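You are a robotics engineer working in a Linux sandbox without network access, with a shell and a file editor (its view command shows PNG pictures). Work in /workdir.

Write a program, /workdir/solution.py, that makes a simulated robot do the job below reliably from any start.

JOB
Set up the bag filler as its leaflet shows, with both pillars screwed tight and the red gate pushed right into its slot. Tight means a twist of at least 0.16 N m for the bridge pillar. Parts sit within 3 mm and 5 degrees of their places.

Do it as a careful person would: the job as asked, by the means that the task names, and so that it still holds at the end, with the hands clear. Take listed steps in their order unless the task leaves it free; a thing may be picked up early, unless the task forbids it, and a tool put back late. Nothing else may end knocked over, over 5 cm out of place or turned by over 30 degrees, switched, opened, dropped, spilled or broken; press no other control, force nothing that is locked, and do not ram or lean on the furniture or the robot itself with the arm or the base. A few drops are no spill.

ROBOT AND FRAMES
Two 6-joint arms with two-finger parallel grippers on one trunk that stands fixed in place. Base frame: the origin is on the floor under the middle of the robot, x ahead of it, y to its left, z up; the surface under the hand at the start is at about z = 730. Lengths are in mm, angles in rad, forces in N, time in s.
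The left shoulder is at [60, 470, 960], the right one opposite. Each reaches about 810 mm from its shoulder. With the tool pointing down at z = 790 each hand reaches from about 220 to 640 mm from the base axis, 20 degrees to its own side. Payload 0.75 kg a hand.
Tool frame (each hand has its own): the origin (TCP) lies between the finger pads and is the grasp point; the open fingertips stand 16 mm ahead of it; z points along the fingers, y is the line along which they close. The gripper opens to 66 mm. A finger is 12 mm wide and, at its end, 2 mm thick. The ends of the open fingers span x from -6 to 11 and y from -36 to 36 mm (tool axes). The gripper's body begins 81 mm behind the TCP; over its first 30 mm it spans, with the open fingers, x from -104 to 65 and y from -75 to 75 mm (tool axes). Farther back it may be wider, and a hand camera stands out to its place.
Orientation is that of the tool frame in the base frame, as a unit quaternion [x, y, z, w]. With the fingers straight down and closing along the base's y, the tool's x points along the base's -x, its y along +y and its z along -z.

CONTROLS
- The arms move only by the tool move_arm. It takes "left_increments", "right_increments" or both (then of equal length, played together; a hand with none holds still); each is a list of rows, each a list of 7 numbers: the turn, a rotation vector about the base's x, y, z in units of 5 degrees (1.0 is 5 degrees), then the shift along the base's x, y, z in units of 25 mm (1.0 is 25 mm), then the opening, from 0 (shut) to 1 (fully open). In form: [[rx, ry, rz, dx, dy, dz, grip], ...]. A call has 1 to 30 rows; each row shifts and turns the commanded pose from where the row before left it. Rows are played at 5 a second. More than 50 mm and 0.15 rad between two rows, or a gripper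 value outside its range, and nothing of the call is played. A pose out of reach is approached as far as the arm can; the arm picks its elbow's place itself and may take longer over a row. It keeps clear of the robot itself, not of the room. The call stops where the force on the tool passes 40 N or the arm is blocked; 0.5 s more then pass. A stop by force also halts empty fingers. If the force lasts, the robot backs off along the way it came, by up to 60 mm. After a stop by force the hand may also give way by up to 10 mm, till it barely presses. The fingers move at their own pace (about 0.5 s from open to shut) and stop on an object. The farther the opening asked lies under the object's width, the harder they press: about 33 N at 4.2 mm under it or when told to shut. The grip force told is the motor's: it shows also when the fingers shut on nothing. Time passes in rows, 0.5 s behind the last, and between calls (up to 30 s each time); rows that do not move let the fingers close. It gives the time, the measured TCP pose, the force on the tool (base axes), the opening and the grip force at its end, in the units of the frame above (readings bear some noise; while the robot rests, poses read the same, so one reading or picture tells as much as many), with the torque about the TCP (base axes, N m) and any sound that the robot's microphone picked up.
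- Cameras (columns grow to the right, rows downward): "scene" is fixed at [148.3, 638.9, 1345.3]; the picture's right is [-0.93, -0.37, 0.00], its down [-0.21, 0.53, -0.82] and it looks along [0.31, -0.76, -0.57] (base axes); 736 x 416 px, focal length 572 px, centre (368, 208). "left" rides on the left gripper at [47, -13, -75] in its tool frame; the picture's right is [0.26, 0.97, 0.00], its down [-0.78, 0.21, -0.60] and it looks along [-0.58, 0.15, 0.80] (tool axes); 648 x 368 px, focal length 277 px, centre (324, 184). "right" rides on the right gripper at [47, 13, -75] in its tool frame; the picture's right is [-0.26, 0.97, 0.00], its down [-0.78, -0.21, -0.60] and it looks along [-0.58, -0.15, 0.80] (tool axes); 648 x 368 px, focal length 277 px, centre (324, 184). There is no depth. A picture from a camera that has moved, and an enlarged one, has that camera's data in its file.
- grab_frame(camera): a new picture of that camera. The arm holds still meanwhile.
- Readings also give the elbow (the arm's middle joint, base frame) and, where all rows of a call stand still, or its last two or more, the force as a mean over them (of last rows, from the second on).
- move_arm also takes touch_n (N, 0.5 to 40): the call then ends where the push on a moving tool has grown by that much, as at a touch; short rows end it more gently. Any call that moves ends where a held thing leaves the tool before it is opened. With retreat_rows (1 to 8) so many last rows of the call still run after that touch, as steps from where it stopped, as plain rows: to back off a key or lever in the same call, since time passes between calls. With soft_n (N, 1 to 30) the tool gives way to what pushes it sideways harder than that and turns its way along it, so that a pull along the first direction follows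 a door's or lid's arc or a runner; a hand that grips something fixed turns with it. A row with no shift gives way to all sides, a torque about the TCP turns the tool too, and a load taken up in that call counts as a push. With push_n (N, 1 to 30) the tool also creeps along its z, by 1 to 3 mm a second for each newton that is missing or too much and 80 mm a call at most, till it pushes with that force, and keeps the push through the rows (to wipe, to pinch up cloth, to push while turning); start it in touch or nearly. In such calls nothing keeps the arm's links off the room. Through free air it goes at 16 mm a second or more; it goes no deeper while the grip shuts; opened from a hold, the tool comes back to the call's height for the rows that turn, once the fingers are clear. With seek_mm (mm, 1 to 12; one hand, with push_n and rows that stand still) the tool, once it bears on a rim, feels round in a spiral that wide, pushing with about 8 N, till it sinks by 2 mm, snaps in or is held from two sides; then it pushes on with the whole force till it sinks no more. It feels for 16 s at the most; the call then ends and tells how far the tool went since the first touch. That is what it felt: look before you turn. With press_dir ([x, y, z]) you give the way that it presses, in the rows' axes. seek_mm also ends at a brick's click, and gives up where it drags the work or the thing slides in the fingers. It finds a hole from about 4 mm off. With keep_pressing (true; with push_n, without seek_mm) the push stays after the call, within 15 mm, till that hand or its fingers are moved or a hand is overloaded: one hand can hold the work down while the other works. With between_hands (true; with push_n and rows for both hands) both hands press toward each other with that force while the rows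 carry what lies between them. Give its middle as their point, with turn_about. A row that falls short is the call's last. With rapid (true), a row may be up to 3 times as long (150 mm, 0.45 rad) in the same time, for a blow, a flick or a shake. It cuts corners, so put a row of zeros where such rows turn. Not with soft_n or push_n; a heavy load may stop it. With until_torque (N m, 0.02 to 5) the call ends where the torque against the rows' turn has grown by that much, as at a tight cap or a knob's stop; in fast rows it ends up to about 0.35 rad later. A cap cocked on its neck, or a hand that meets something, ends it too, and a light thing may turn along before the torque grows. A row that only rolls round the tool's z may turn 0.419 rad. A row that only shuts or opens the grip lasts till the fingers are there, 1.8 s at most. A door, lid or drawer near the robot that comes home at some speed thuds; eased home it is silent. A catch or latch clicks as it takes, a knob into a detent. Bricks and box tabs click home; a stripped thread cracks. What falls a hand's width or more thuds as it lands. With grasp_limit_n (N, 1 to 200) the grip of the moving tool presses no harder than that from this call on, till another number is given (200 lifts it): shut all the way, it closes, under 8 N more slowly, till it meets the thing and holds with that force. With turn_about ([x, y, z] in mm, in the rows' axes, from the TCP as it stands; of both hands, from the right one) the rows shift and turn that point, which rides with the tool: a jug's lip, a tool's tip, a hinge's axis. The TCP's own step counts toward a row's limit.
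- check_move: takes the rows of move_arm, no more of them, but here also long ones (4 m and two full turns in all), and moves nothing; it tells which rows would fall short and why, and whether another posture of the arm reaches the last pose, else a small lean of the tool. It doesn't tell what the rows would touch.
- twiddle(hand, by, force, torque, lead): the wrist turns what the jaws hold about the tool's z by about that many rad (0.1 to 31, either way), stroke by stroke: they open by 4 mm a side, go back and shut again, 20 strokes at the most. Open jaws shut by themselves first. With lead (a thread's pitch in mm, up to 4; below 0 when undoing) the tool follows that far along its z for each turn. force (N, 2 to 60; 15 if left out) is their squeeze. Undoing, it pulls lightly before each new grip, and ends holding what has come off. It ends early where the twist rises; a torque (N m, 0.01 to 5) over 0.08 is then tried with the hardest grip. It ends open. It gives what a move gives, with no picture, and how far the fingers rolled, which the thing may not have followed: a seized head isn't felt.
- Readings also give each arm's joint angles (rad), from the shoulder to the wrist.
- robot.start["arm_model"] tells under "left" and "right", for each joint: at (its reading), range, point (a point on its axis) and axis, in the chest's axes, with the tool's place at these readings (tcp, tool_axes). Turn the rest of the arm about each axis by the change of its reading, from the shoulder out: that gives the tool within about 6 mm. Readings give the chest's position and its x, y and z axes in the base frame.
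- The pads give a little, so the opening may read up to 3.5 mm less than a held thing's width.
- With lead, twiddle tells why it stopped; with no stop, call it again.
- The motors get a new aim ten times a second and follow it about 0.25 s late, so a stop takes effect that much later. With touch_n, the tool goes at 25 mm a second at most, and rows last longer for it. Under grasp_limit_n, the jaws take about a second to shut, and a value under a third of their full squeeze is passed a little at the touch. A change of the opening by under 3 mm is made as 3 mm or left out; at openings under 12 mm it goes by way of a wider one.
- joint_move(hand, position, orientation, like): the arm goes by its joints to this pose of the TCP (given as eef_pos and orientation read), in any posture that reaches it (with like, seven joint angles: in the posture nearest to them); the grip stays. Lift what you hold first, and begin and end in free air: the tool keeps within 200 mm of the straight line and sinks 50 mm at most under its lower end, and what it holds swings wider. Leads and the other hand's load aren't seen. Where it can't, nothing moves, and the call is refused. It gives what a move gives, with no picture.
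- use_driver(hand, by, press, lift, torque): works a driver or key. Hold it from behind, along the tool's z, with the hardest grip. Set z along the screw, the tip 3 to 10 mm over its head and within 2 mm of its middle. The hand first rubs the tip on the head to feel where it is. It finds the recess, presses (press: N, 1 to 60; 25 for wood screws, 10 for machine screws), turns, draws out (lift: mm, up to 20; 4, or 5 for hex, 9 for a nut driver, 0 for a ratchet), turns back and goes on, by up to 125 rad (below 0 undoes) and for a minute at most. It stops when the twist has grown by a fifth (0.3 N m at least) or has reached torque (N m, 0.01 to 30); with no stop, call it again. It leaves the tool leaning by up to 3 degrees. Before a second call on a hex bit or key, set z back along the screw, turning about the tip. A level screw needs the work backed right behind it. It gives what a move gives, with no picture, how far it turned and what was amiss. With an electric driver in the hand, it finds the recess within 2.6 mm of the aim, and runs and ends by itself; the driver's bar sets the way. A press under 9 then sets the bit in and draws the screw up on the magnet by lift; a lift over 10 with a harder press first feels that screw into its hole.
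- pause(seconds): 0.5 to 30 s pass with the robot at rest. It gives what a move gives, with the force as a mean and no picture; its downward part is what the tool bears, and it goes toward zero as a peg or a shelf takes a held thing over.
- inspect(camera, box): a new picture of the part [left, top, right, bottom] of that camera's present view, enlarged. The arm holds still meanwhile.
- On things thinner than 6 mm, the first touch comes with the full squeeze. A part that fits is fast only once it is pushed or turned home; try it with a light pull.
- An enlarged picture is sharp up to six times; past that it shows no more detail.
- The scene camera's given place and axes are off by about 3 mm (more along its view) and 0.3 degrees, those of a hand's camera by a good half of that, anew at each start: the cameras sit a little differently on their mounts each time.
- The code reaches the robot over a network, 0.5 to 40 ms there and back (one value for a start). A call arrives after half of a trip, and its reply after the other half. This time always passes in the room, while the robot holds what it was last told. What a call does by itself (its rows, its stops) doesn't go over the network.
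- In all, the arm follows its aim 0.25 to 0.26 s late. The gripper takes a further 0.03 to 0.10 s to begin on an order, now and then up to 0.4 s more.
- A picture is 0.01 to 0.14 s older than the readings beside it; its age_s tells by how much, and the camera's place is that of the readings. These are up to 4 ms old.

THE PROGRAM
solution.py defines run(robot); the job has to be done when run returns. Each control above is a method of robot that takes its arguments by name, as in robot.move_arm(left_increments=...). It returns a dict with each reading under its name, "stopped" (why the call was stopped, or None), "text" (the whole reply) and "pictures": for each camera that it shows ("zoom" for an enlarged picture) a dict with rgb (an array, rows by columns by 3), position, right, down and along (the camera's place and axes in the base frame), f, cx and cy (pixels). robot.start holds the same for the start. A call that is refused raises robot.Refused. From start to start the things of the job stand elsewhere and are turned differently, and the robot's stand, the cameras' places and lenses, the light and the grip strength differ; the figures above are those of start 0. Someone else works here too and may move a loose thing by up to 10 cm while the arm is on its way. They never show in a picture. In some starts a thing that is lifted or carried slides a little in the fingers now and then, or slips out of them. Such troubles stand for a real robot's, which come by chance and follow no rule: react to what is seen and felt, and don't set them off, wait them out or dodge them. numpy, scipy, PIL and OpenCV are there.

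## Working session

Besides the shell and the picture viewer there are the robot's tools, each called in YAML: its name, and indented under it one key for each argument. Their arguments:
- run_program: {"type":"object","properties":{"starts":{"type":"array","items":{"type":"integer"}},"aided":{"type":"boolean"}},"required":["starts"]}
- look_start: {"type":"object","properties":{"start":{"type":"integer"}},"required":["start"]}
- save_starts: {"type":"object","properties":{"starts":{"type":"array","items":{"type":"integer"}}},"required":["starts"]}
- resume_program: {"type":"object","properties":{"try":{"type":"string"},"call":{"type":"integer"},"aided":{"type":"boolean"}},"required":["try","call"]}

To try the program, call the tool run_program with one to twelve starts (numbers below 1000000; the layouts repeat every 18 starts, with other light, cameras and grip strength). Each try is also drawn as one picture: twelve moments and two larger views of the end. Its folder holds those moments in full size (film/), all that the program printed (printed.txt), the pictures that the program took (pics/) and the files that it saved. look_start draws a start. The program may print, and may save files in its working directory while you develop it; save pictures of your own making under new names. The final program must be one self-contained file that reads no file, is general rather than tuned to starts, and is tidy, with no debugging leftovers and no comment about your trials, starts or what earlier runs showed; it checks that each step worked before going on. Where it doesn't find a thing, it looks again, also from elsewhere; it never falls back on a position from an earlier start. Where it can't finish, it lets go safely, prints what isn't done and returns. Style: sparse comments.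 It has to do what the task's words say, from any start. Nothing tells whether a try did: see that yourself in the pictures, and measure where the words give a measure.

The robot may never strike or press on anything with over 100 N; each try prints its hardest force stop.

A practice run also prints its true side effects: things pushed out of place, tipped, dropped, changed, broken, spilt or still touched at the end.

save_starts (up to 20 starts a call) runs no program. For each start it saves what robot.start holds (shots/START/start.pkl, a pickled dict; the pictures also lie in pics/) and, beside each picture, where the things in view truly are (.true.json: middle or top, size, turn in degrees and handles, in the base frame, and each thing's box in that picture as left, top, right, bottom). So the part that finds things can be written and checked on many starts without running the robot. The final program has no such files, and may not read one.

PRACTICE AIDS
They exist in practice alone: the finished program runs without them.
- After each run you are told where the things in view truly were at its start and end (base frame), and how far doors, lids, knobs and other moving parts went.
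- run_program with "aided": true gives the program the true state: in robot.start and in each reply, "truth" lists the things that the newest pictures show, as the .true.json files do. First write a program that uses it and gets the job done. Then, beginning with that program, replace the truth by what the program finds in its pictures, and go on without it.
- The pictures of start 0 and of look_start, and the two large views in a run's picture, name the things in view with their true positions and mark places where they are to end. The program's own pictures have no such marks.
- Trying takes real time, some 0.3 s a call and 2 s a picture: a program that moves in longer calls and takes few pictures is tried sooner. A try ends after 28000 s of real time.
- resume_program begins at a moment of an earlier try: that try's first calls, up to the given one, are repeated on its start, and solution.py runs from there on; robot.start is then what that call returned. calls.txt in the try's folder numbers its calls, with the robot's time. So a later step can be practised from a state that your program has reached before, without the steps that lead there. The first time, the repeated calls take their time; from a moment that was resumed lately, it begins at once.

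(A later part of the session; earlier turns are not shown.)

```bash
cd /workdir && cat job.py mon.py
```

```text
from plan import *

BASE_ON_BOARD = pose((60, 0, 0))
HOLDERS = dict(pillar=[(100, 155, 0), (100, 215, 0)], hopper=[(90, -190, 8)], gate=[(-44, 228, 12)])
# Each part's place on the base, and how deep it goes into what takes it.
SEATS = dict(cup=((0, 0, BASE_TOP), 7), bridge=((0, 0, 82), 17), gate=((-18, 0, 102.7), 0),
             hopper=((0, 0, 108), 12), cover=((0, 0, 171), 7))
PITCH, THREAD = 1.25, 5.4
COARSE, FINE = (14, 9, 6, 4, 2.5), (6, 4, 2.5)


class Lost(Trouble):
    pass


class Job:
    def __init__(self, robot):
        self.robot = robot
        self.arms = [Arm(robot, side) for side in ("left", "right")]
        self.board, self.base, self.cup, self.bridge, self.gate, self.hopper, self.cover, *self.pillars = (
            Thing(name, SHAPES[name]) for name in ("board", "base", "cup", "bridge", "gate", "hopper", "cover", "pillar", "pillar"))
        self.parts = [self.bridge, self.cover, self.gate, self.hopper, self.cup, *self.pillars]
        self.mounted, self.walls, self.busy = {}, [], None

    def things(self, but=None):
        return [t for t in [self.board, self.base, *self.parts] if t.T is not None and t is not but]

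    def obstacles(self, but=None):
        return self.things(but) + self.walls

    def home(self, arm):
        return pose((300, arm.sign * 410, 1010), aim(0, 0))

    def travel(self, arm, goal):
        if self.busy not in (None, arm):
            self.travel(self.busy, self.home(self.busy))
        self.busy = arm
        self.check(arm, arm.run(plan_route(arm, goal, self.obstacles(arm.held))))

    def check(self, arm, reply):
        if reply["stopped"]:
            raise Trouble("the %s arm was stopped: %s" % (arm.side, reply["stopped"]))

    def wake(self):
        for arm in self.arms:
            arm.go(raised(arm.pose, max(1000 - arm.pose[2, 3], 0)))
            arm.go(self.home(arm), 30)
            arm.sync()

    def board_views(self):
        yield Picture(self.robot.start["pictures"]["scene"])
        yield Picture(self.robot.grab_frame(camera="scene")["pictures"]["scene"])
        for x, y in ((400, 120), (400, -120), (320, 200), (320, -200), (460, 250), (460, -250)):
            arm = self.arms[int(y < 0)]
            arm.go(in_reach(arm, pose((x, y, 1010), aim(-arm.sign * .4, 0))), 30)
            pic = arm.picture()
            arm.go(self.home(arm), 30)
            yield pic

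    def find_board(self):
        for pic in self.board_views():
            best = .6, None
            for T in likely_places([(pic, pic.told)], self.base, BOARD_TOP, [], 2):
                base = Thing("base", self.base.shape, T)
                fit_thing([(pic, pic.told)], base, [], (8, 8, .1, 1e-3, 1e-3, .08))
                pair = [base, Thing("board", self.board.shape, base.T @ inv(BASE_ON_BOARD))]
                cam, _, share, count = fit_camera([pic], pic.told, pair, pair, (12, 9) + FINE, (15, .04))
                if share > best[0] and count > 150:
                    turn = rot(EZ * gap(pic.told, cam)[5])
                    at = pic.told[:3, 3] + turn @ (base.T[:3, 3] - cam[:3, 3])
                    best = share, flat(at[0], at[1], BOARD_TOP, yaw_of(turn @ base.T[:3, :3]))
            if best[1] is not None:
                self.base.T, self.board.T = best[1], best[1] @ inv(BASE_ON_BOARD)
                table = Thing("table", [Box(None, (-900, -900, -90), (900, 900, -9))], self.board.T)
                leaflet = Thing("leaflet", [Box(None, (0, -600, -50), (300, 600, 320))], self.board.T @ pose((168, 0, 0), rot(EY * .42)))
                self.walls = [table, leaflet]
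                return
        raise Trouble("the board was not found")

    def look(self, arm, shaken=False):
        """Takes a picture, and learns from it where the hand, its load and the base are."""
        pic = arm.picture()
        if arm.held:
            self.see_hold(arm, pic)
        things, guess = self.things(), arm.pose @ arm.mount
        anchors = [self.board] if shaken else [self.board, self.base, *self.mounted]
        for wide in (len(arm.sights) < 2, True):
            cam = slide_to_fit(pic, guess, anchors, things, 40 if not arm.sights else 16) if wide else guess
            cam, H, share, count = fit_camera([pic], cam, anchors, things, COARSE if wide else FINE,
                                              (15, .05) if wide else (4, .015), guess)
            if share > .55 and count > 20:
                true, M = cam @ inv(arm.mount), np.eye(6)
                M[:3, 3:] = np.cross(np.eye(3), cam[:3, 3] - true[:3, 3]).T
                arm.learn(true, M.T @ H @ M)
                break
        view = pic, arm.pose @ arm.mount
        if arm.held:
            arm.held.T = arm.pose @ arm.hold
        self.follow_base(view, 3 if shaken else .4)
        return view

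    def follow_base(self, view, mm):
        before = self.base.T
        share, count = fit_thing([view], self.base, self.things(), (mm, mm, 1e-3, 1e-6, 1e-6, mm / 100))
        if share < .55 or count < 30:
            self.base.T = before
        for part, seat in self.mounted.items():
            part.T = self.base.T @ seat

    def see_hold(self, arm, pic):
        best = .5, None
        for wide in (1, 3):
            part = Thing(arm.held.name, arm.held.shape, arm.hold)
            share, count = fit_thing([(pic, arm.mount)], part, [], (2 * wide, .5, 2 * wide, .03, .04 * wide, .03), apply(inv(arm.hold), PAD))
            if share > best[0] and count > 15:
                best = share, part.T
            if best[0] > .8:
                break
        if best[1] is None:
            raise Lost("the %s is not in the hand" % arm.held.name)
        arm.hold = best[1]

    def fit_standing(self, views, part, mm):
        lean = .03 if part is self.bridge else 1e-4
        return fit_thing(views, part, self.things(), (mm, mm, min(mm, 3), lean, lean, mm / 70), (0, 0, LEVELS[part.name]))

    def spot(self, views, part):
        """Searches the pictures for a part that stands somewhere on or by the board."""
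        part.T = None
        others, best = self.things(), (0, None)
        guesses = [self.board.T @ pose(p) for p in HOLDERS.get(part.name, [])]
        for T in guesses + likely_places(views, part, BOARD_TOP, others, 4):
            part.T = T
            share, count = self.fit_standing(views, part, 6)
            clear = clearance(apply(part.T, [(0, 0, LEVELS[part.name])]), others[1:]) > 5
            if clear and count > 25 and share > max(best[0], .55):
                best = share, part.T
        part.T = best[1]

    def survey(self, parts):
        for part in parts:
            part.T = None
        views = []
        rounds = ([(x, y) for y in (190, 60, -60, -190) for x in ((-130, 0) if abs(y) > 100 else (-110,))],
                  [(x, y) for y in (260, 130, 0, -130, -260) for x in (-190, -60, 70)])
        for spots in rounds:
            for x, y in spots:
                at = apply(self.board.T, (x, y, 250))
                arm = self.arms[int(at[1] < 0)]
                self.travel(arm, in_reach(arm, pose(at, aim(-arm.sign * .25, 0))))
                views.append(self.look(arm))
            for part in parts:
                if part.T is None:
                    self.spot(views, part)
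            if all(part.T is not None for part in parts):
                return
        raise Trouble("not found: " + ", ".join(part.name for part in parts if part.T is None))

    def watch(self, arm, part, mm):
        """Looks at a standing part again and takes in where it is now."""
        before = part.T
        share, count = self.fit_standing([self.look(arm)], part, mm)
        if share < .5 or count < 15:
            part.T = before
            raise Lost("the %s is no longer where it was" % part.name)

    def vantage(self, arm, T, back=110):
        """A free pose behind T from which the hand's camera shows what is at T."""
        for up in range(0, 200, 20):
            goal = in_reach(arm, raised(T @ pose(-EZ * back), up))
            if clearance(apply(goal, hand_points(66)), self.obstacles()) > 22:
                break
        return goal

    def pick(self, part, stage):
        arm, part.T = stage.arm, stage.pick
        self.travel(arm, self.vantage(arm, part.T @ stage.tool))
        self.watch(arm, part, 6)
        arm.set_grip(stage.grip.opening)
        self.travel(arm, raised(part.T @ stage.tool, LIFT))
        self.watch(arm, part, 3)
        arm.settle(raised(part.T @ stage.tool, LIFT), PAD, 1.5, .02, (1, 1, .2))
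        self.check(arm, arm.go(part.T @ stage.tool, 8))
        self.watch(arm, part, 1)
        arm.settle(part.T @ stage.tool, PAD, .6, .012, (1, 1, .6))
        arm.set_grip(0, grasp_limit_n=200)
        if not -5 < arm.width - stage.grip.width < 3:
            raise Lost("the fingers missed the %s" % part.name)
        arm.held = part
        arm.hold = arm.first_hold = inv(arm.pose) @ part.T
        self.check(arm, arm.go(raised(arm.pose, LIFT - 8), 6))
        self.look(arm)

    def advance(self, arm, at, start, end, lag=4.5, step=2.5):
        """Goes along at(s) from start to end until something holds the hand back; gives the s reached."""
        last, way = arm.q, unit(at(1)[:3, 3] - at(0)[:3, 3])
        for s in np.linspace(start, end, int(abs(start - end) / step) + 2)[1:]:
            q = arm.joints_for(at(s))
            self.check(arm, arm.play(arm.trace([q], last)))
            last, reached = q, (arm.pose[:3, 3] - at(0)[:3, 3]) @ way
            if reached - s > lag:
                break
        return reached

    def line_up(self, arm, goal, point, mm=.45, rad=.008, care=(1, 1, .4)):
        """Looks and corrects in turn until a point of the held part is seen at its place."""
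        for _ in range(4):
            self.look(arm)
            tip = apply(arm.hold, point)
            miss = gap(goal() @ pose(tip), arm.pose @ pose(tip))
            if np.linalg.norm(miss[:3] * care) < mm * 1.3 and np.linalg.norm(miss[3:]) < rad * 1.5:
                return
            arm.settle(goal(), tip, mm, rad, care)

    def put(self, arm, seat, depth, enough=1.5):
        """Lowers the held part to a pose on the base's frame, of which the last depth is a close fit."""
        def at(height):
            return raised(self.base.T @ seat, height) @ inv(arm.hold)

        self.travel(arm, at(max(depth + 18, LIFT - 10)))
        self.look(arm)
        for _ in range(4):
            self.check(arm, arm.go(at(depth + 9), 6))
            self.line_up(arm, lambda: at(depth + 4), (0, 0, 0), *((.45, .008) if depth else (1.5, .01)))
            if self.advance(arm, at, depth + 4, -3.5) < enough:
                return
            self.look(arm)
            if gap(arm.pose, at(0))[2] < enough:
                return
        raise Trouble("the %s does not go in" % arm.held.name)

    def release(self, arm, opening):
        arm.relax()
        part, arm.held = arm.held, None
        part.T = arm.pose @ arm.hold
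        arm.set_grip(opening)
        self.check(arm, arm.go(raised(arm.pose, LIFT - 5), 8))

    def bring(self, part, seat):
        """Gets a part into a hand that can take it to its seat; gives that stage."""
        stages = plan_move(self.arms, part, self.base.T @ seat, self.board, self.obstacles(part))[1]
        if stages and len(stages) > 1:
            self.pick(part, stages[0])
            self.put(stages[0].arm, inv(self.base.T) @ stages[0].place, 0, 3)
            self.release(stages[0].arm, stages[0].grip.opening)
            part.T = stages[0].place
            self.watch(stages[0].arm, part, 4)
            stages = [plan_stage(self.arms, part, part.T, self.base.T @ seat, self.obstacles(part), 24)]
        if not stages or not stages[0]:
            raise Trouble("no arm can carry the %s" % part.name)
        self.pick(part, stages[0])
        return stages[0]

    def confirm(self, arm, part, seat, mm=1.5, rad=.04):
        """Checks by eye that a part sits at its place."""
        view = self.look(arm)
        part.T = self.base.T @ seat
        share, count = fit_thing([view], part, self.things(), (2, 2, 2, .02, .02, .02), (0, 0, LEVELS[part.name]))
        miss = gap(part.T, self.base.T @ seat)
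        if share < .5 or count < 15:
            raise Lost("the %s is not seen at its place" % part.name)
        if np.linalg.norm(miss[:3]) > mm or np.linalg.norm(miss[3:]) > rad:
            raise Trouble("the %s does not sit at its place" % part.name)
        self.mounted[part] = inv(self.base.T) @ part.T

    def mount(self, part, place, depth, mm=2.0):
        base = self.base.T
        stage = self.bring(part, pose(place))
        seat = pose(place, base[:3, :3].T @ stage.place[:3, :3])
        self.put(stage.arm, seat, depth, mm)
        self.release(stage.arm, stage.grip.opening)
        self.confirm(stage.arm, part, seat, mm)

    def next_pillar(self):
        """The loose pillar and the free stud that make the easiest pair."""
        studs = [y for y in (-STUD_Y, STUD_Y) if not any(abs(self.mounted[p][1, 3] - y) < 9 for p in self.pillars if p in self.mounted)]
        loose = [p for p in self.pillars if p not in self.mounted]
        costs = [plan_move(self.arms, p, self.base.T @ pose((0, studs[0], BASE_TOP + THREAD)), self.board, self.obstacles(p))[0]
                 for p in loose]
        return loose[int(np.argmin(costs))], studs[0]

    def twist(self, arm):
        return -arm.moment @ arm.pose[:3, 2]

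    def screw(self, pillar, y):
        stud = pose((0, y, BASE_TOP))
        arm, tool, heading, sweep = plan_strokes(self.arms, self.base.T @ stud, self.obstacles(pillar))
        height = THREAD

        def hand(turned, press=0.0):
            return self.base.T @ stud @ flat(0, 0, height - press, heading - turned) @ tool

        def swing(a, b, press=0.0):
            angles = np.linspace(a, b, int(abs(b - a) / .11) + 2)[1:]
            qs = [arm.joints_for(hand(angle, press)) for angle in angles]
            self.check(arm, arm.play(arm.trace(qs, arm.joints_for(hand(a, press)) if press else None)))

        self.travel(arm, raised(hand(sweep), LIFT))
        arm.set_grip(40)
        self.look(arm)
        arm.settle(raised(hand(sweep), LIFT), PAD, 1.5, .02, (1, 1, .2))
        self.check(arm, arm.go(hand(sweep), 8))
        self.look(arm)
        swing(sweep, sweep / 2)
        self.look(arm)
        back_from = sweep / 2
        for _ in range(int(2 * THREAD / PITCH * 2 * np.pi / sweep)):
            swing(back_from, 0)
            view = self.look(arm, shaken=True)
            seen = Thing("pillar", pillar.shape, self.base.T @ stud @ pose(EZ * height))
            share, count = fit_thing([view], seen, self.things(pillar), (.5, .5, 2, .005, .005, .005), (0, 0, 60))
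            if share < .5:
                raise Lost("the pillar is no longer on its stud")
            height = float(np.clip(seen.T[2, 3] - BOARD_TOP - BASE_TOP, 0, THREAD + 1))
            self.mounted[pillar] = stud @ pose(EZ * height)
            arm.settle(hand(0), PAD, .5, .02, (1, 1, .2))
            arm.set_grip(0, grasp_limit_n=12)
            arm.follow([hand(0, 3)], free=False)
            swing(0, .15, 3)
            if self.twist(arm) > .14 and height < 1.5 and self.tighten(arm, hand):
                break
            swing(.15, sweep, 3)
            arm.relax()
            arm.set_grip(40)
            back_from = sweep
        else:
            raise Trouble("the pillar does not come tight")
        arm.relax()
        arm.set_grip(40)
        self.check(arm, arm.go(raised(arm.pose, LIFT - 5), 8))
        self.look(arm, shaken=True)
        del self.mounted[pillar]
        self.confirm(arm, pillar, stud)

    def tighten(self, arm, hand):
        arm.set_grip(0, grasp_limit_n=200)
        last = arm.joints_for(hand(.15, 3))
        for angle in np.arange(.15, .45, .012):
            q = arm.joints_for(hand(angle, 9))
            self.check(arm, arm.play(arm.trace([q], last)))
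            last = q
            if self.twist(arm) > .32:
                return True
        return False

    def set_pillar(self):
        pillar, y = self.next_pillar()
        self.mount(pillar, (0, y, BASE_TOP + THREAD), STUD_TOP - BASE_TOP - THREAD)
        self.screw(pillar, y)
"""Development monitor: wraps the job's methods to log what they do."""
import sys,time,traceback,functools
from dev import *
import job as J, vis as V, arm as A, plan as P
from job import *
from geo import draw,savem
def deg(d): return np.r_[d[:3],np.degrees(d[3:])]
LOG=open('mon.txt','w'); S=dict(n=0,depth=0,robot=None)
def log(*a):
    print('%4d'%(S['robot'].n if S['robot'] else 0),' '*S['depth']+' '.join(('%.2f'%x if isinstance(x,(float,np.floating)) else str(x)) for x in a),file=LOG,flush=True)
def wrap(obj,name,after=None,before=None):
    f=getattr(obj,name)
    @functools.wraps(f)
    def g(*a,**k):
        st=before(*a,**k) if before else None
        S['depth']+=1
        try: r=f(*a,**k)
        except Exception as e:
            log('!!',name,type(e).__name__,e); raise
        finally: S['depth']-=1
        if after: after(st,r,*a,**k)
        return r
    setattr(obj,name,g)
def truth(job,names=None):
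    r=job.robot.grab_frame(camera='scene'); tr=r.get('truth')
    if tr is None: return
    tr=tr['things'] if isinstance(tr,dict) else tr
    log('TRUTH',' | '.join('%s %s y%d t%d z%d'%(t['name'].split()[-1],[int(c) for c in t['centre'][:2]],t['yaw']+90,t['tilt'],t['foot_top_z'][0]) for t in tr if (names is None or t['name'].split()[-1] in names) and 'leaflet' not in t['name']))
fits=[]
wrap(J,'fit_camera',lambda st,r,*a,**k: fits.append('cam %.2f/%d'%r[2:]))
wrap(J,'fit_thing',lambda st,r,*a,**k: fits.append('%s %.2f/%d'%(a[1].name,*r)))
def take():
    s=' '.join(fits[-8:]); fits.clear(); return s
def look_b(job,arm,*a,**k): fits.clear(); return arm.pose,arm.hold,job.base.T
def look_a(st,r,job,arm,*a,**k):
    S['n']+=1; cv2.imwrite('o%03d.jpg'%S['n'],draw(r[0],r[1],job.things())[...,::-1])
    pickle.dump(dict(rgb=r[0].rgb.astype(np.uint8),f=r[0].f,centre=r[0].centre,blocked=np.packbits(r[0].blocked),cam=r[1],mount=arm.mount,hold=arm.hold,first=arm.first_hold,held=arm.held and arm.held.name,width=arm.width,things=[(t.name,t.T) for t in job.things()]),open('l%03d.pkl'%S['n'],'wb'))
    log('look',S['n'],arm.side[0],arm.pose[:3,3].round(1),'surp',deg(gap(arm.pose,st[0])),'base',deg(gap(job.base.T,st[2]))[[0,1,5]],take(),*(['hold',deg(gap(arm.hold@pose(apply(inv(arm.first_hold),PAD)),arm.first_hold@pose(apply(inv(arm.first_hold),PAD))))] if arm.held else []))
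wrap(Job,'look',look_a,look_b)
wrap(Job,'watch',lambda st,r,job,arm,part,*a,**k: log('watch',part.name,part.T[:3,3],'moved',deg(gap(part.T,st)),take()),lambda job,arm,part,*a,**k: part.T)
wrap(Job,'spot',lambda st,r,job,views,part,*a,**k: log('spot',part.name,None if part.T is None else (part.T[:3,3],round(np.degrees(yaw_of(part.T)))),take()))
wrap(Job,'find_board',lambda st,r,job: log('board',job.board.T[:3,3],np.degrees(yaw_of(job.board.T)),take()))
wrap(Arm,'settle',lambda st,r,arm,*a,**k: log('settle',S['robot'].n-st,deg(r)),lambda *a,**k:S['robot'].n)
wrap(Arm,'set_grip',lambda st,r,arm,w,**k: log('grip',w,arm.width,arm.squeeze,'shift',deg(gap(arm.pose,st))),lambda arm,*a,**k:arm.pose)
def play_a(st,r,arm,*a,**k):
    if r['stopped'] or r.get('sound'): log('** stopped',r['stopped'],'sound',r.get('sound'))
wrap(Arm,'play',play_a)
wrap(Job,'advance',lambda st,r,job,arm,at,a,b,*c,**k: log('advance',a,'->',b,'reached',r,'off',deg(gap(arm.pose,at(r))),'F',arm.force))
wrap(Job,'twist',lambda st,r,job,arm: log('twist',r,'F',arm.force,'M',arm.moment))
def conf_a(st,r,job,arm,part,seat,*a,**k): log('confirm',part.name,deg(gap(part.T,job.base.T@seat)),take()); truth(job,('base',part.name))
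wrap(Job,'confirm',conf_a)
def stg(s): return '%s t%d w%d az%d>%d to %s cost %.1f'%(s.arm.side,round(np.degrees(np.arccos(np.clip(-s.tool[2,2],-1,1)))),s.grip.width,np.degrees(yaw_of(s.pick)+s.grip.heading),np.degrees(yaw_of(s.place)+s.grip.heading),s.place[:3,3].round(),s.cost)
wrap(Job,'pick',None,lambda job,part,s: log('PICK',part.name,stg(s)))
wrap(J,'plan_strokes',lambda st,r,*a: log('STROKES',r[0].side,round(np.degrees(np.arccos(np.clip(-r[1][2,2],-1,1)))),np.degrees(r[2]),np.degrees(r[3])))
for n in('put','release','screw','survey','tighten'): wrap(Job,n,None,lambda *a,n=n,**k: log(n.upper()))
def start(robot,n=0):
    S['robot']=Log(robot); S['robot'].n=n; return S['robot']
def save(job):
    r=job.robot; job.robot=None
    for a in job.arms: a.robot=None
    pickle.dump(job,open('state_%d.pkl'%r.n,'wb')); log('STATE',r.n)
    job.robot=r
    for a in job.arms: a.robot=r
def restore(robot,folder,n):
    job=pickle.load(open('/workdir/runs/%s/state_%d.pkl'%(folder,n),'rb')); job.robot=start(robot,n)
    for a in job.arms: a.robot=job.robot
    for t in [job.board,job.base,*job.parts]: t.shape=SHAPES[t.name]
    return job
```

```bash
cd /workdir && cat dev.py geo.py lk.py last.sh ed.py; ls runs; tail -5 runs/016_start3/calls.txt; cat runs/016_start3/mon.txt | tail -70; ls start0/pics
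```

```text
import numpy as np, pickle
from scipy.spatial.transform import Rotation as Ro
np.set_printoptions(precision=2,suppress=True,linewidth=200)
class Log:
    def __init__(s,robot):
        s.r=robot; s.start=robot.start; s.Refused=robot.Refused; s.f=open('log.pkl','wb'); s.n=0
        s.put('start',{},robot.start)
    def put(s,name,k,r):
        pickle.dump((name,k,r),s.f); s.f.flush()
    def __getattr__(s,name):
        def f(**k):
            s.n+=1
            r=getattr(s.r,name)(**k); s.put(name,k,r); return r
        return f
def load(p):
    out=[]
    with open(p,'rb') as f:
        while True:
            try: out.append(pickle.load(f))
            except EOFError: return out
D=Ro.from_quat([0,1,0,0])
class Simple:
    def __init__(s,robot):
        s.r=robot; st=robot.start
        s.cmd={h:[np.array(st[h+'_eef_pos']),Ro.from_quat(st[h+'_orientation'])] for h in('left','right')}
    def mv(s,h,p,R=None,g=1,n=None,quiet=True,**k):
        cmd=s.cmd
        p=np.array(p,float); R=cmd[h][1] if R is None else R
        d=p-cmd[h][0]; w=(R*cmd[h][1].inv()).as_rotvec()
        n=n or int(max(1,np.ceil(np.linalg.norm(d)/25),np.ceil(np.linalg.norm(w)/0.12)))
        r=s.r.move_arm(**{h+'_increments':[list(w/n/np.radians(5))+list(d/n/25)+[g]]*n},**k)
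        cmd[h]=[p,R]
        if not quiet or r['stopped']: print(h,p,'t',r['t'],'err',np.array(r[h+'_eef_pos'])-p,np.degrees((Ro.from_quat(r[h+'_orientation'])*R.inv()).as_rotvec()),'F',r[h+'_force'],r[h+'_moment'],r['stopped'])
        return r
def ori(az,tilt,roll=0):
    return Ro.from_euler('z',az,degrees=True)*Ro.from_euler('y',-tilt,degrees=True)*D*Ro.from_euler('z',roll,degrees=True)
def projp(pic,P):
    d=np.atleast_2d(P)-np.array(pic['position']); z=d@np.array(pic['along'])
    return np.c_[pic['cx']+pic['f']*(d@np.array(pic['right']))/z,pic['cy']+pic['f']*(d@np.array(pic['down']))/z]
def rayp(pic,u,v):
    return np.array(pic['along'])+np.array(pic['right'])*(u-pic['cx'])/pic['f']+np.array(pic['down'])*(v-pic['cy'])/pic['f']
def atz(pic,u,v,z):
    d=rayp(pic,u,v);o=np.array(pic['position']); return o+d*(z-o[2])/d[2]
from vis import *
PAR=dict(base_x=50,base_y=95,base_h=14,base_r=2,base_z0=1,ring_o=30,ring_i=26.5,ring_h=20,stud_r=4,stud_y=68,stud_c=1,stud_t=28,
 board_x=160,board_y=270,
 rack_x0=80,rack_x1=120,rack_y0=133,rack_y1=237,rack_h=16,st_x=90,st_y=-190,st_w=30,st_h=20,
 rb_x0=-100,rb_x1=-50,rb_y0=40,rb_y1=50,rb_h=18,
 rg_x0=-81,rg_x1=-73,rg_x2=-34,rg_x3=-26,rg_y=25,rg_h=12,rg_h2=12,
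 p_r=12,p_r2=12,p_m=45,p_h=80,p_pin=6,p_c=95,p_t=4.5,p_top=99,
 c_r0=25.5,c_r1=24,c_ri=22,c_h=38,
 b_x=15,b_y=83,b_z0=18,b_z1=32,b_w=23,b_wy=23,b_zb=16.5,b_top=38,b_bore=15.7,b_hole=6.4,b_hy=68,b_lip=-33,b_ly=22.5,b_lz=21,b_sy=17.5,b_sz=25,b_sp=15,
 g_x0=-29,g_x1=37,g_y=17,g_t=3,g_hx0=-37,g_hx1=-29,g_hy=14,g_h=24,g_hz=0,g_r=1.5,
 h_r=42,h_ri=39.5,h_z2=53,h_z1=19,h_n=18,h_top=70,
 v_r=43,v_z0=6,v_z1=9,v_k0=10.5,v_k1=12,v_kz=26,v_k2=9.7,v_top=30,v_p=38)
def shapes(q):
    class O: pass
    p=O(); p.__dict__.update(q)
    S={}
    S['base']=[Box(BLUE,(-p.base_x,-p.base_y,p.base_z0),(p.base_x,p.base_y,p.base_h),p.base_r),Lathe(BLUE,[(p.ring_o,p.base_h),(p.ring_o,p.ring_h)],circles=[(p.ring_i,p.ring_h)])]+[Lathe(METAL,[(p.stud_r,p.base_h),(p.stud_r,p.stud_t-p.stud_c),(p.stud_r-p.stud_c,p.stud_t)],at=(0,s*p.stud_y),smooth=(1,2)) for s in(-1,1)]
    S['board']=[Box(GREY,(-p.board_x,-p.board_y,-1),(p.board_x,p.board_y,0)),Box(WOOD,(p.rack_x0,p.rack_y0,0),(p.rack_x1,p.rack_y1,p.rack_h)),Box(WOOD,(p.st_x-p.st_w,p.st_y-p.st_w,0),(p.st_x+p.st_w,p.st_y+p.st_w,p.st_h)),
      Box(WOOD,(p.rb_x0,p.rb_y0,0),(p.rb_x1,p.rb_y1,p.rb_h),1),Box(WOOD,(p.rb_x0,-p.rb_y1,0),(p.rb_x1,-p.rb_y0,p.rb_h),1),
      Box(WOOD,(p.rg_x0,228-p.rg_y,0),(p.rg_x1,228+p.rg_y,p.rg_h),1),Box(WOOD,(p.rg_x2,228-p.rg_y,0),(p.rg_x3,228+p.rg_y,p.rg_h2),1)]
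    S['pillar']=[Lathe(METAL,[(p.p_r,0),(p.p_r,p.p_m),(p.p_r2,p.p_m+1),(p.p_r2,p.p_h)],smooth=(2,)),Lathe(METAL,[(p.p_pin,p.p_h),(p.p_pin,p.p_c),(p.p_t,p.p_top)],smooth=(1,))]
    S['cup']=[Lathe(METAL,[(p.c_r0,0),(p.c_r1,p.c_h)],circles=[(p.c_ri,p.c_h)])]
    S['bridge']=[Box(BLUE,(-p.b_x,-p.b_y,p.b_z0),(p.b_x,p.b_y,p.b_z1)),Box(BLUE,(-p.b_w,-p.b_wy,p.b_zb),(p.b_w,p.b_wy,p.b_top)),Box(BLUE,(p.b_lip,-p.b_ly,p.b_zb),(-p.b_w+1,p.b_ly,p.b_lz)),
      Lathe(BLUE,[],circles=[(p.b_bore,p.b_top)])]+[Lathe(BLUE,[],at=(0,s*p.b_hy),circles=[(p.b_hole,p.b_z1)]) for s in(-1,1)]
    S['gate']=[Box(RED,(p.g_x0,-p.g_y,0),(p.g_x1,p.g_y,p.g_t)),Box(RED,(p.g_hx0,-p.g_hy,p.g_hz),(p.g_hx1,p.g_hy,p.g_h),p.g_r)]
    S['hopper']=[Lathe(WHITE,[(p.h_n,12),(p.h_n,p.h_z1),(p.h_r,p.h_z2),(p.h_r,p.h_top)],circles=[(p.h_ri,p.h_top)],smooth=(1,2))]
    S['cover']=[Lathe(YELLOW,[(p.v_r,p.v_z0),(p.v_r,p.v_z1)]),Lathe(YELLOW,[(p.v_k0,p.v_z1),(p.v_k1,p.v_kz),(p.v_k2,p.v_top)],smooth=(1,))]
    return S
def world(truth,S):
    W=[]
    for t in truth:
        n=t['name'].split()[-1]
        if n=='leaflet':continue
        x,y,z=t['centre']; a=np.radians(t['yaw']+90); z=t['foot_top_z'][0] if n!='board' else 739
        T=flat(x,y,z,a)
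        if n=='bridge': T=T@pose((5,0,0))
        W.append(Thing(n,S[n],T))
    return W
def draw(pic,cam,W,scale=1,which=None):
    im=cv2.resize(pic.rgb.astype(np.uint8),None,fx=scale,fy=scale,interpolation=cv2.INTER_CUBIC)
    for th in (which or W):
        if th.T is None: continue
        E=outline(pic,cam,th,W)
        for (u,v),r in zip((E['uv']+.5)*scale-.5,E['rim']): cv2.circle(im,(int(round(u*8)),int(round(v*8))),8,(0,255,0) if r else (255,0,255),-1,cv2.LINE_AA,3)
    return im
def savem(ims,path,cols=2):
    h=max(i.shape[0] for i in ims);w=max(i.shape[1] for i in ims);rows=(len(ims)+cols-1)//cols
    M=np.zeros((h*rows,w*cols,3),np.uint8)
    for k,i in enumerate(ims): M[k//cols*h:k//cols*h+i.shape[0],k%cols*w:k%cols*w+i.shape[1]]=i
    cv2.imwrite(path,M[...,::-1])
"""offline access to stored looks: python3 lk.py run n [scale [x0 y0 x1 y1]] -> tmp/a.png"""
import sys,glob; from dev import *; from vis import *; from geo import draw,savem
def folder(run): return sorted(glob.glob('/workdir/runs/%s*'%run))[0]
def look(run,n):
    d=pickle.load(open('%s/l%03d.pkl'%(folder(run),n),'rb'))
    p=Picture(dict(rgb=d['rgb'],f=d['f'],cx=d['centre'][0]+.5,cy=d['centre'][1]+.5,right=EX,down=EY,along=EZ,position=EX*0))
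    p.blocked=np.unpackbits(d['blocked'])[:p.blocked.size].reshape(p.blocked.shape)
    return p,d,[Thing(n,SHAPES[n],T) for n,T in d['things']]
if __name__=='__main__':
    s=float(sys.argv[3]) if len(sys.argv)>3 else 1; ims=[]
    for n in sys.argv[2].split(','):
        p,d,W=look(sys.argv[1],int(n)); im=draw(p,d['cam'],W,s)
        if len(sys.argv)>4:
            x0,y0,x1,y1=(int(int(v)*s) for v in sys.argv[4:8]); im=im[y0:y1,x0:x1]
        ims.append(im)
    savem(ims,'/workdir/tmp/a.png',min(len(ims),max(1,int(1900//ims[0].shape[1]))))
#!/bin/bash
# prints the newest run folder for a start
ls -d /workdir/runs/*_start$1 | tail -1
"""usage: python3 ed.py < patch ; blocks: @@ file \n old \n ==== \n new"""
import sys
ok=True
for blk in sys.stdin.read().split('@@ ')[1:]:
    f,rest=blk.split('\n',1); old,new=rest.split('====\n',1); s=open(f.strip()).read()
    if '\n....\n' in old:
        a,b=old.split('....\n'); i=s.find(a); j=s.find(b,i+len(a)) if i>=0 else -1
        if s.count(a)!=1 or j<0: print('FAIL range',f,repr(a[:60]),s.count(a)); ok=False; continue
        s=s[:i]+new+s[j+len(b):]
    elif s.count(old)!=1: print('FAIL',f,s.count(old),repr(old[:70])); ok=False; continue
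    else: s=s.replace(old,new)
    open(f.strip(),'w').write(s)
print('ok' if ok else 'ERRORS')
002_start0
003_start0
004_start0
004_start3
005_start3
006_start17
006_start3
006_start7
007_start1
007_start2
007_start4
007_start5
008_start3
008_start8
009_start3
010_start3
011_start3
011_start4
011_start6
011_start7
012_start3
013_start3
014_start3
015_start3
016_start3
017_start3
018_start3
019_start3
r015
626 792.2 s move_arm
627 794.3 s move_arm
628 794.3 s grab_frame
629 794.4 s grab_frame
630 794.5 s grab_frame
 484 PICK cup left t12 w2 az-47>-72 to [458.  -3. 755.] cost 0.3
 486   look 1 l [336.9 149.6 887.3] surp [-0.37 -0.1   0.38 -0.09 -0.05  0.01] base [-0.11 -0.04 -0.03] cam 0.85/276 base 0.66/86
 486  watch cup [368.98 150.19 738.9 ] moved [ 0.28  0.06  0.3  -0.   -0.   -0.  ] cup 0.88/128
 487  grip 16 16.40 0.00 shift [-1.01 -0.64 -0.18 -0.13 -0.17 -0.36]
 489   look 2 l [348.5 131.8 825.2] surp [-0.57  0.32  0.16  0.13 -0.04  0.06] base [0. 0. 0.] cam 0.91/160 base 0.64/14
 489  watch cup [368.86 150.   738.9 ] moved [-0.12 -0.19 -0.   -0.   -0.    0.  ] cup 0.76/134
 491  settle 2 [ 0.36 -0.23 -1.29 -0.19  0.11 -0.3 ]
 493   look 3 l [350.1 134.1 777.2] surp [-0.14  0.11  0.15 -0.02 -0.01 -0.  ] base [0. 0. 0.] cam 0.99/83 base 1.00/12
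 493  watch cup [368.93 149.94 738.69] moved [ 0.07 -0.06 -0.21  0.   -0.    0.  ] cup 0.91/128
 497  settle 4 [ 0.43  0.17 -0.2  -0.04 -0.28  0.07]
 498  grip 0 2.50 32.80 shift [ 0.54 -0.24  0.17 -0.05  0.02 -0.13]
 500  look 4 l [351.1 132.3 813.5] surp [-0.16  0.24  0.05  0.05 -0.02  0.07] base [0. 0. 0.] cup 0.95/124 cam 0.95/88 base 0.00/0 hold [ 0.48 -0.23  0.97 -0.38 -1.4  -0.04]
 500 PUT
 502  look 5 l [432.6 -10.4 828.1] surp [-0.7  -0.06  0.01  0.04  0.03 -0.07] base [ 0.09 -0.    0.08] cup 0.95/125 cam 0.72/195 base 0.87/155 hold [ 0.53 -0.35  0.99 -0.28 -1.4  -0.1 ]
 504  look 6 l [433.8 -11.9 811.5] surp [ 0.12  0.02  0.01  0.01 -0.03 -0.02] base [-0.13 -0.02  0.02] cup 0.86/113 cam 0.84/179 base 0.79/143 hold [ 0.52 -0.37  1.1  -0.42 -1.28 -0.06]
 511  settle 7 [ 0.02 -0.01  0.13  0.02 -0.01  0.06]
 512  look 7 l [435.5 -11.3 806.6] surp [-0.1   0.01 -0.01 -0.03 -0.01  0.  ] base [ 0.16  0.01 -0.02] cup 0.87/114 cam 0.84/183 base 0.82/147 hold [ 0.52 -0.37  1.08 -0.41 -1.29 -0.07]
 518  advance 11 -> -3.50 reached -0.71 off [ 0.18  0.53 -0.   -0.29 -0.13 -0.18] F [-0.1 -1.7  5.7]
 518 RELEASE
 520  grip 16 15.50 0.00 shift [-0.55  1.43 -3.61  0.22  0.12  0.13]
 522  look 8 l [434.7  -9.2 831.3] surp [-0.38 -0.08 -0.05 -0.02  0.02  0.02] base [ 0.06  0.01 -0.03] cam 0.86/229 base 0.80/146
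 522 confirm cup [-0.91  1.    0.5  -0.04 -0.12  0.  ] cup 0.94/134
 523 TRUTH cup [460, 1] y-21 t0 z755 | base [460, 1] y0 t0 z739
 523 STATE 523
 523 PICK bridge right t18 w46 az89>89 to [458.  -3. 821.] cost 1.1
 526   look 9 r [323.6 -37.4 889.1] surp [-0.49  0.21  0.3   0.05  0.07  0.13] base [ 0.04  0.07 -0.  ] cam 0.78/241 base 0.58/77
 526  watch bridge [323.9   -3.33 741.18] moved [-0.05 -0.48  0.4  -0.14  0.79  0.03] bridge 0.89/178
 527  grip 64 63.90 0.00 shift [ 1.06  0.99  0.33  0.33 -0.18 -0.07]
 529   look 10 r [323.3  -5.4 829. ] surp [-0.45  0.47  0.42  0.01 -0.01  0.09] base [ 0.04  0.08 -0.  ] cam 0.81/211 base 0.58/76
 529  watch bridge [323.78  -3.09 740.97] moved [-0.12  0.25 -0.21 -0.01  0.12  0.05] bridge 0.94/233
 530  settle 1 [-0.14 -1.21 -1.08 -0.5   0.28  0.36]
 532   look 11 r [323.9  -3.1 782.7] surp [-0.21 -0.02 -0.2   0.02  0.02  0.04] base [0. 0. 0.] cam 0.74/102 base 0.52/39
 532  watch bridge [323.71  -3.11 740.99] moved [-0.08 -0.03  0.02  0.03  0.03 -0.05] bridge 0.88/299
 540  settle 8 [ 0.2  -0.31 -0.1   0.13 -0.08 -0.14]
 541  grip 0 45.60 33.00 shift [ 0.56 -0.56 -0.45 -0.16 -0.12 -0.32]
 543  look 12 r [323.9  -4.3 814. ] surp [-0.14  0.08  0.36 -0.   -0.05  0.02] base [ 0.03  0.08 -0.01] bridge 0.87/254 cam 0.70/143 base 0.57/67 hold [-0.09 -0.46  0.53 -0.06 -0.65  0.11]
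 543 PUT
 545  look 13 r [458.6  -3.6 897.6] surp [0. 0. 0. 0. 0. 0.] base [0. 0. 0.] bridge 0.83/241 cam 0.24/81 cam 0.23/78 base 0.88/7 hold [-0.08 -0.45  0.55 -0.08 -0.38  0.16]
 547  look 14 r [457.3  -4.4 885.9] surp [-0.08 -0.4  -0.16 -0.04  0.03  0.06] base [0. 0. 0.] bridge 0.84/245 cam 0.83/70 base 0.78/7 hold [-0.09 -0.46  0.59 -0.07 -0.39  0.14]
 557  settle 10 [-0.65 -0.64 -0.48  0.02 -0.06  0.21]
 558  look 15 r [459.2  -3.  884.9] surp [-0.01 -0.08  0.    0.03  0.02  0.03] base [0. 0. 0.] bridge 0.83/242 cam 0.80/69 base 0.78/7 hold [-0.09 -0.46  0.57 -0.09 -0.38  0.16]
 568  settle 10 [ 0.48 -1.03  0.68 -0.08  0.35 -0.09]
 569  look 16 r [457.8  -2.7 883.6] surp [ 0.04 -0.02 -0.07  0.01 -0.    0.  ] base [0. 0. 0.] bridge 0.85/246 cam 0.90/71 base 0.70/7 hold [-0.09 -0.46  0.57 -0.11 -0.38  0.18]
 579  settle 10 [ 0.05  0.89  3.65  0.32 -0.08 -0.14]
 580  look 17 r [458.5  -4.3 880.8] surp [-0.03 -0.03  0.   -0.    0.   -0.02] base [0. 0. 0.] bridge 0.84/244 cam 0.87/80 base 0.70/7 hold [-0.08 -0.46  0.57 -0.08 -0.38  0.17]
 583  settle 3 [-0.    0.05 -0.53  0.08  0.01  0.06]
 585  advance 21 -> -3.50 reached 20.82 off [ 0.16  0.92  0.    0.17 -0.31  0.31] F [ 2.8  3.2 -0.2]
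 586  look 18 r [458.7  -2.7 884.2] surp [ 0.03  0.02  0.02  0.02  0.   -0.  ] base [0. 0. 0.] bridge 0.83/241 cam 0.77/65 base 0.78/7 hold [-0.08 -0.46  0.56 -0.08 -0.36  0.18]
 588  look 19 r [458.2  -3.2 896.2] surp [-0.01  0.01 -0.    0.   -0.   -0.  ] base [0. 0. 0.] bridge 0.83/241 cam 0.74/58 base 1.00/7 hold [-0.07 -0.46  0.56 -0.06 -0.37  0.18]
 598  settle 10 [ 1.9   1.81  3.41  0.56 -0.29 -0.06]
 599  look 20 r [456.8  -5.  881. ] surp [ 0.02  0.02  0.02  0.    0.01 -0.  ] base [0. 0. 0.] bridge 0.84/244 cam 0.80/74 base 0.62/8 hold [-0.1  -0.47  0.6  -0.11 -0.38  0.17]
 609  settle 10 [ 0.46  1.46  2.33  0.31 -0.26 -0.06]
 610  look 21 r [458.2  -4.9 882.1] surp [ 0.03  0.01 -0.    0.01  0.   -0.  ] base [0. 0. 0.] bridge 0.83/242 cam 0.86/84 base 0.73/8 hold [-0.08 -0.46  0.56 -0.07 -0.37  0.18]
 613  settle 3 [-0.24 -0.25  0.2   0.15  0.25  0.04]
 614  look 22 r [458.5  -3.3 884.2] surp [-0.   -0.03 -0.03 -0.    0.01  0.  ] base [0. 0. 0.] bridge 0.83/242 cam 0.82/72 base 0.78/7 hold [-0.08 -0.46  0.56 -0.05 -0.37  0.18]
 624  advance 21 -> -3.50 reached -0.13 off [-0.13 -0.28 -0.    0.19 -0.08  0.  ] F [-1.3 -1.9  5.7]
 624 RELEASE
 626  grip 64 63.50 0.10 shift [-0.32  0.39  0.2   0.14  0.13 -0.01]
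 628  look 23 r [458.2  -3.2 906.7] surp [ 0.03 -0.21 -0.44 -0.05  0.03  0.01] base [0. 0. 0.] cam 0.97/153 base 1.00/29
 628 confirm bridge [-0.12 -0.09 -0.04  0.25 -0.25  0.01] bridge 0.81/202
 629 TRUTH bridge [455, 0] y0 t0 z821 | base [460, 1] y0 t0 z739
 629 STATE 629
 630 TRUTH cup [460, 1] y-21 t0 z755 | bridge [455, 0] y0 t0 z821 | gate [356, 228] y0 t0 z751 | hopper [491, -190] y0 t0 z747 | cover [351, -190] y0 t0 z739 | pillar [461, 69] y-19 t0 z755 | pillar [460, -67] y-38 t0 z755 | base [460, 1] y0 t0 z739 | board [401, 0] y0 t0 z730
000_left.json
000_left.png
000_right.json
000_right.png
000_scene.json
000_scene.png
```

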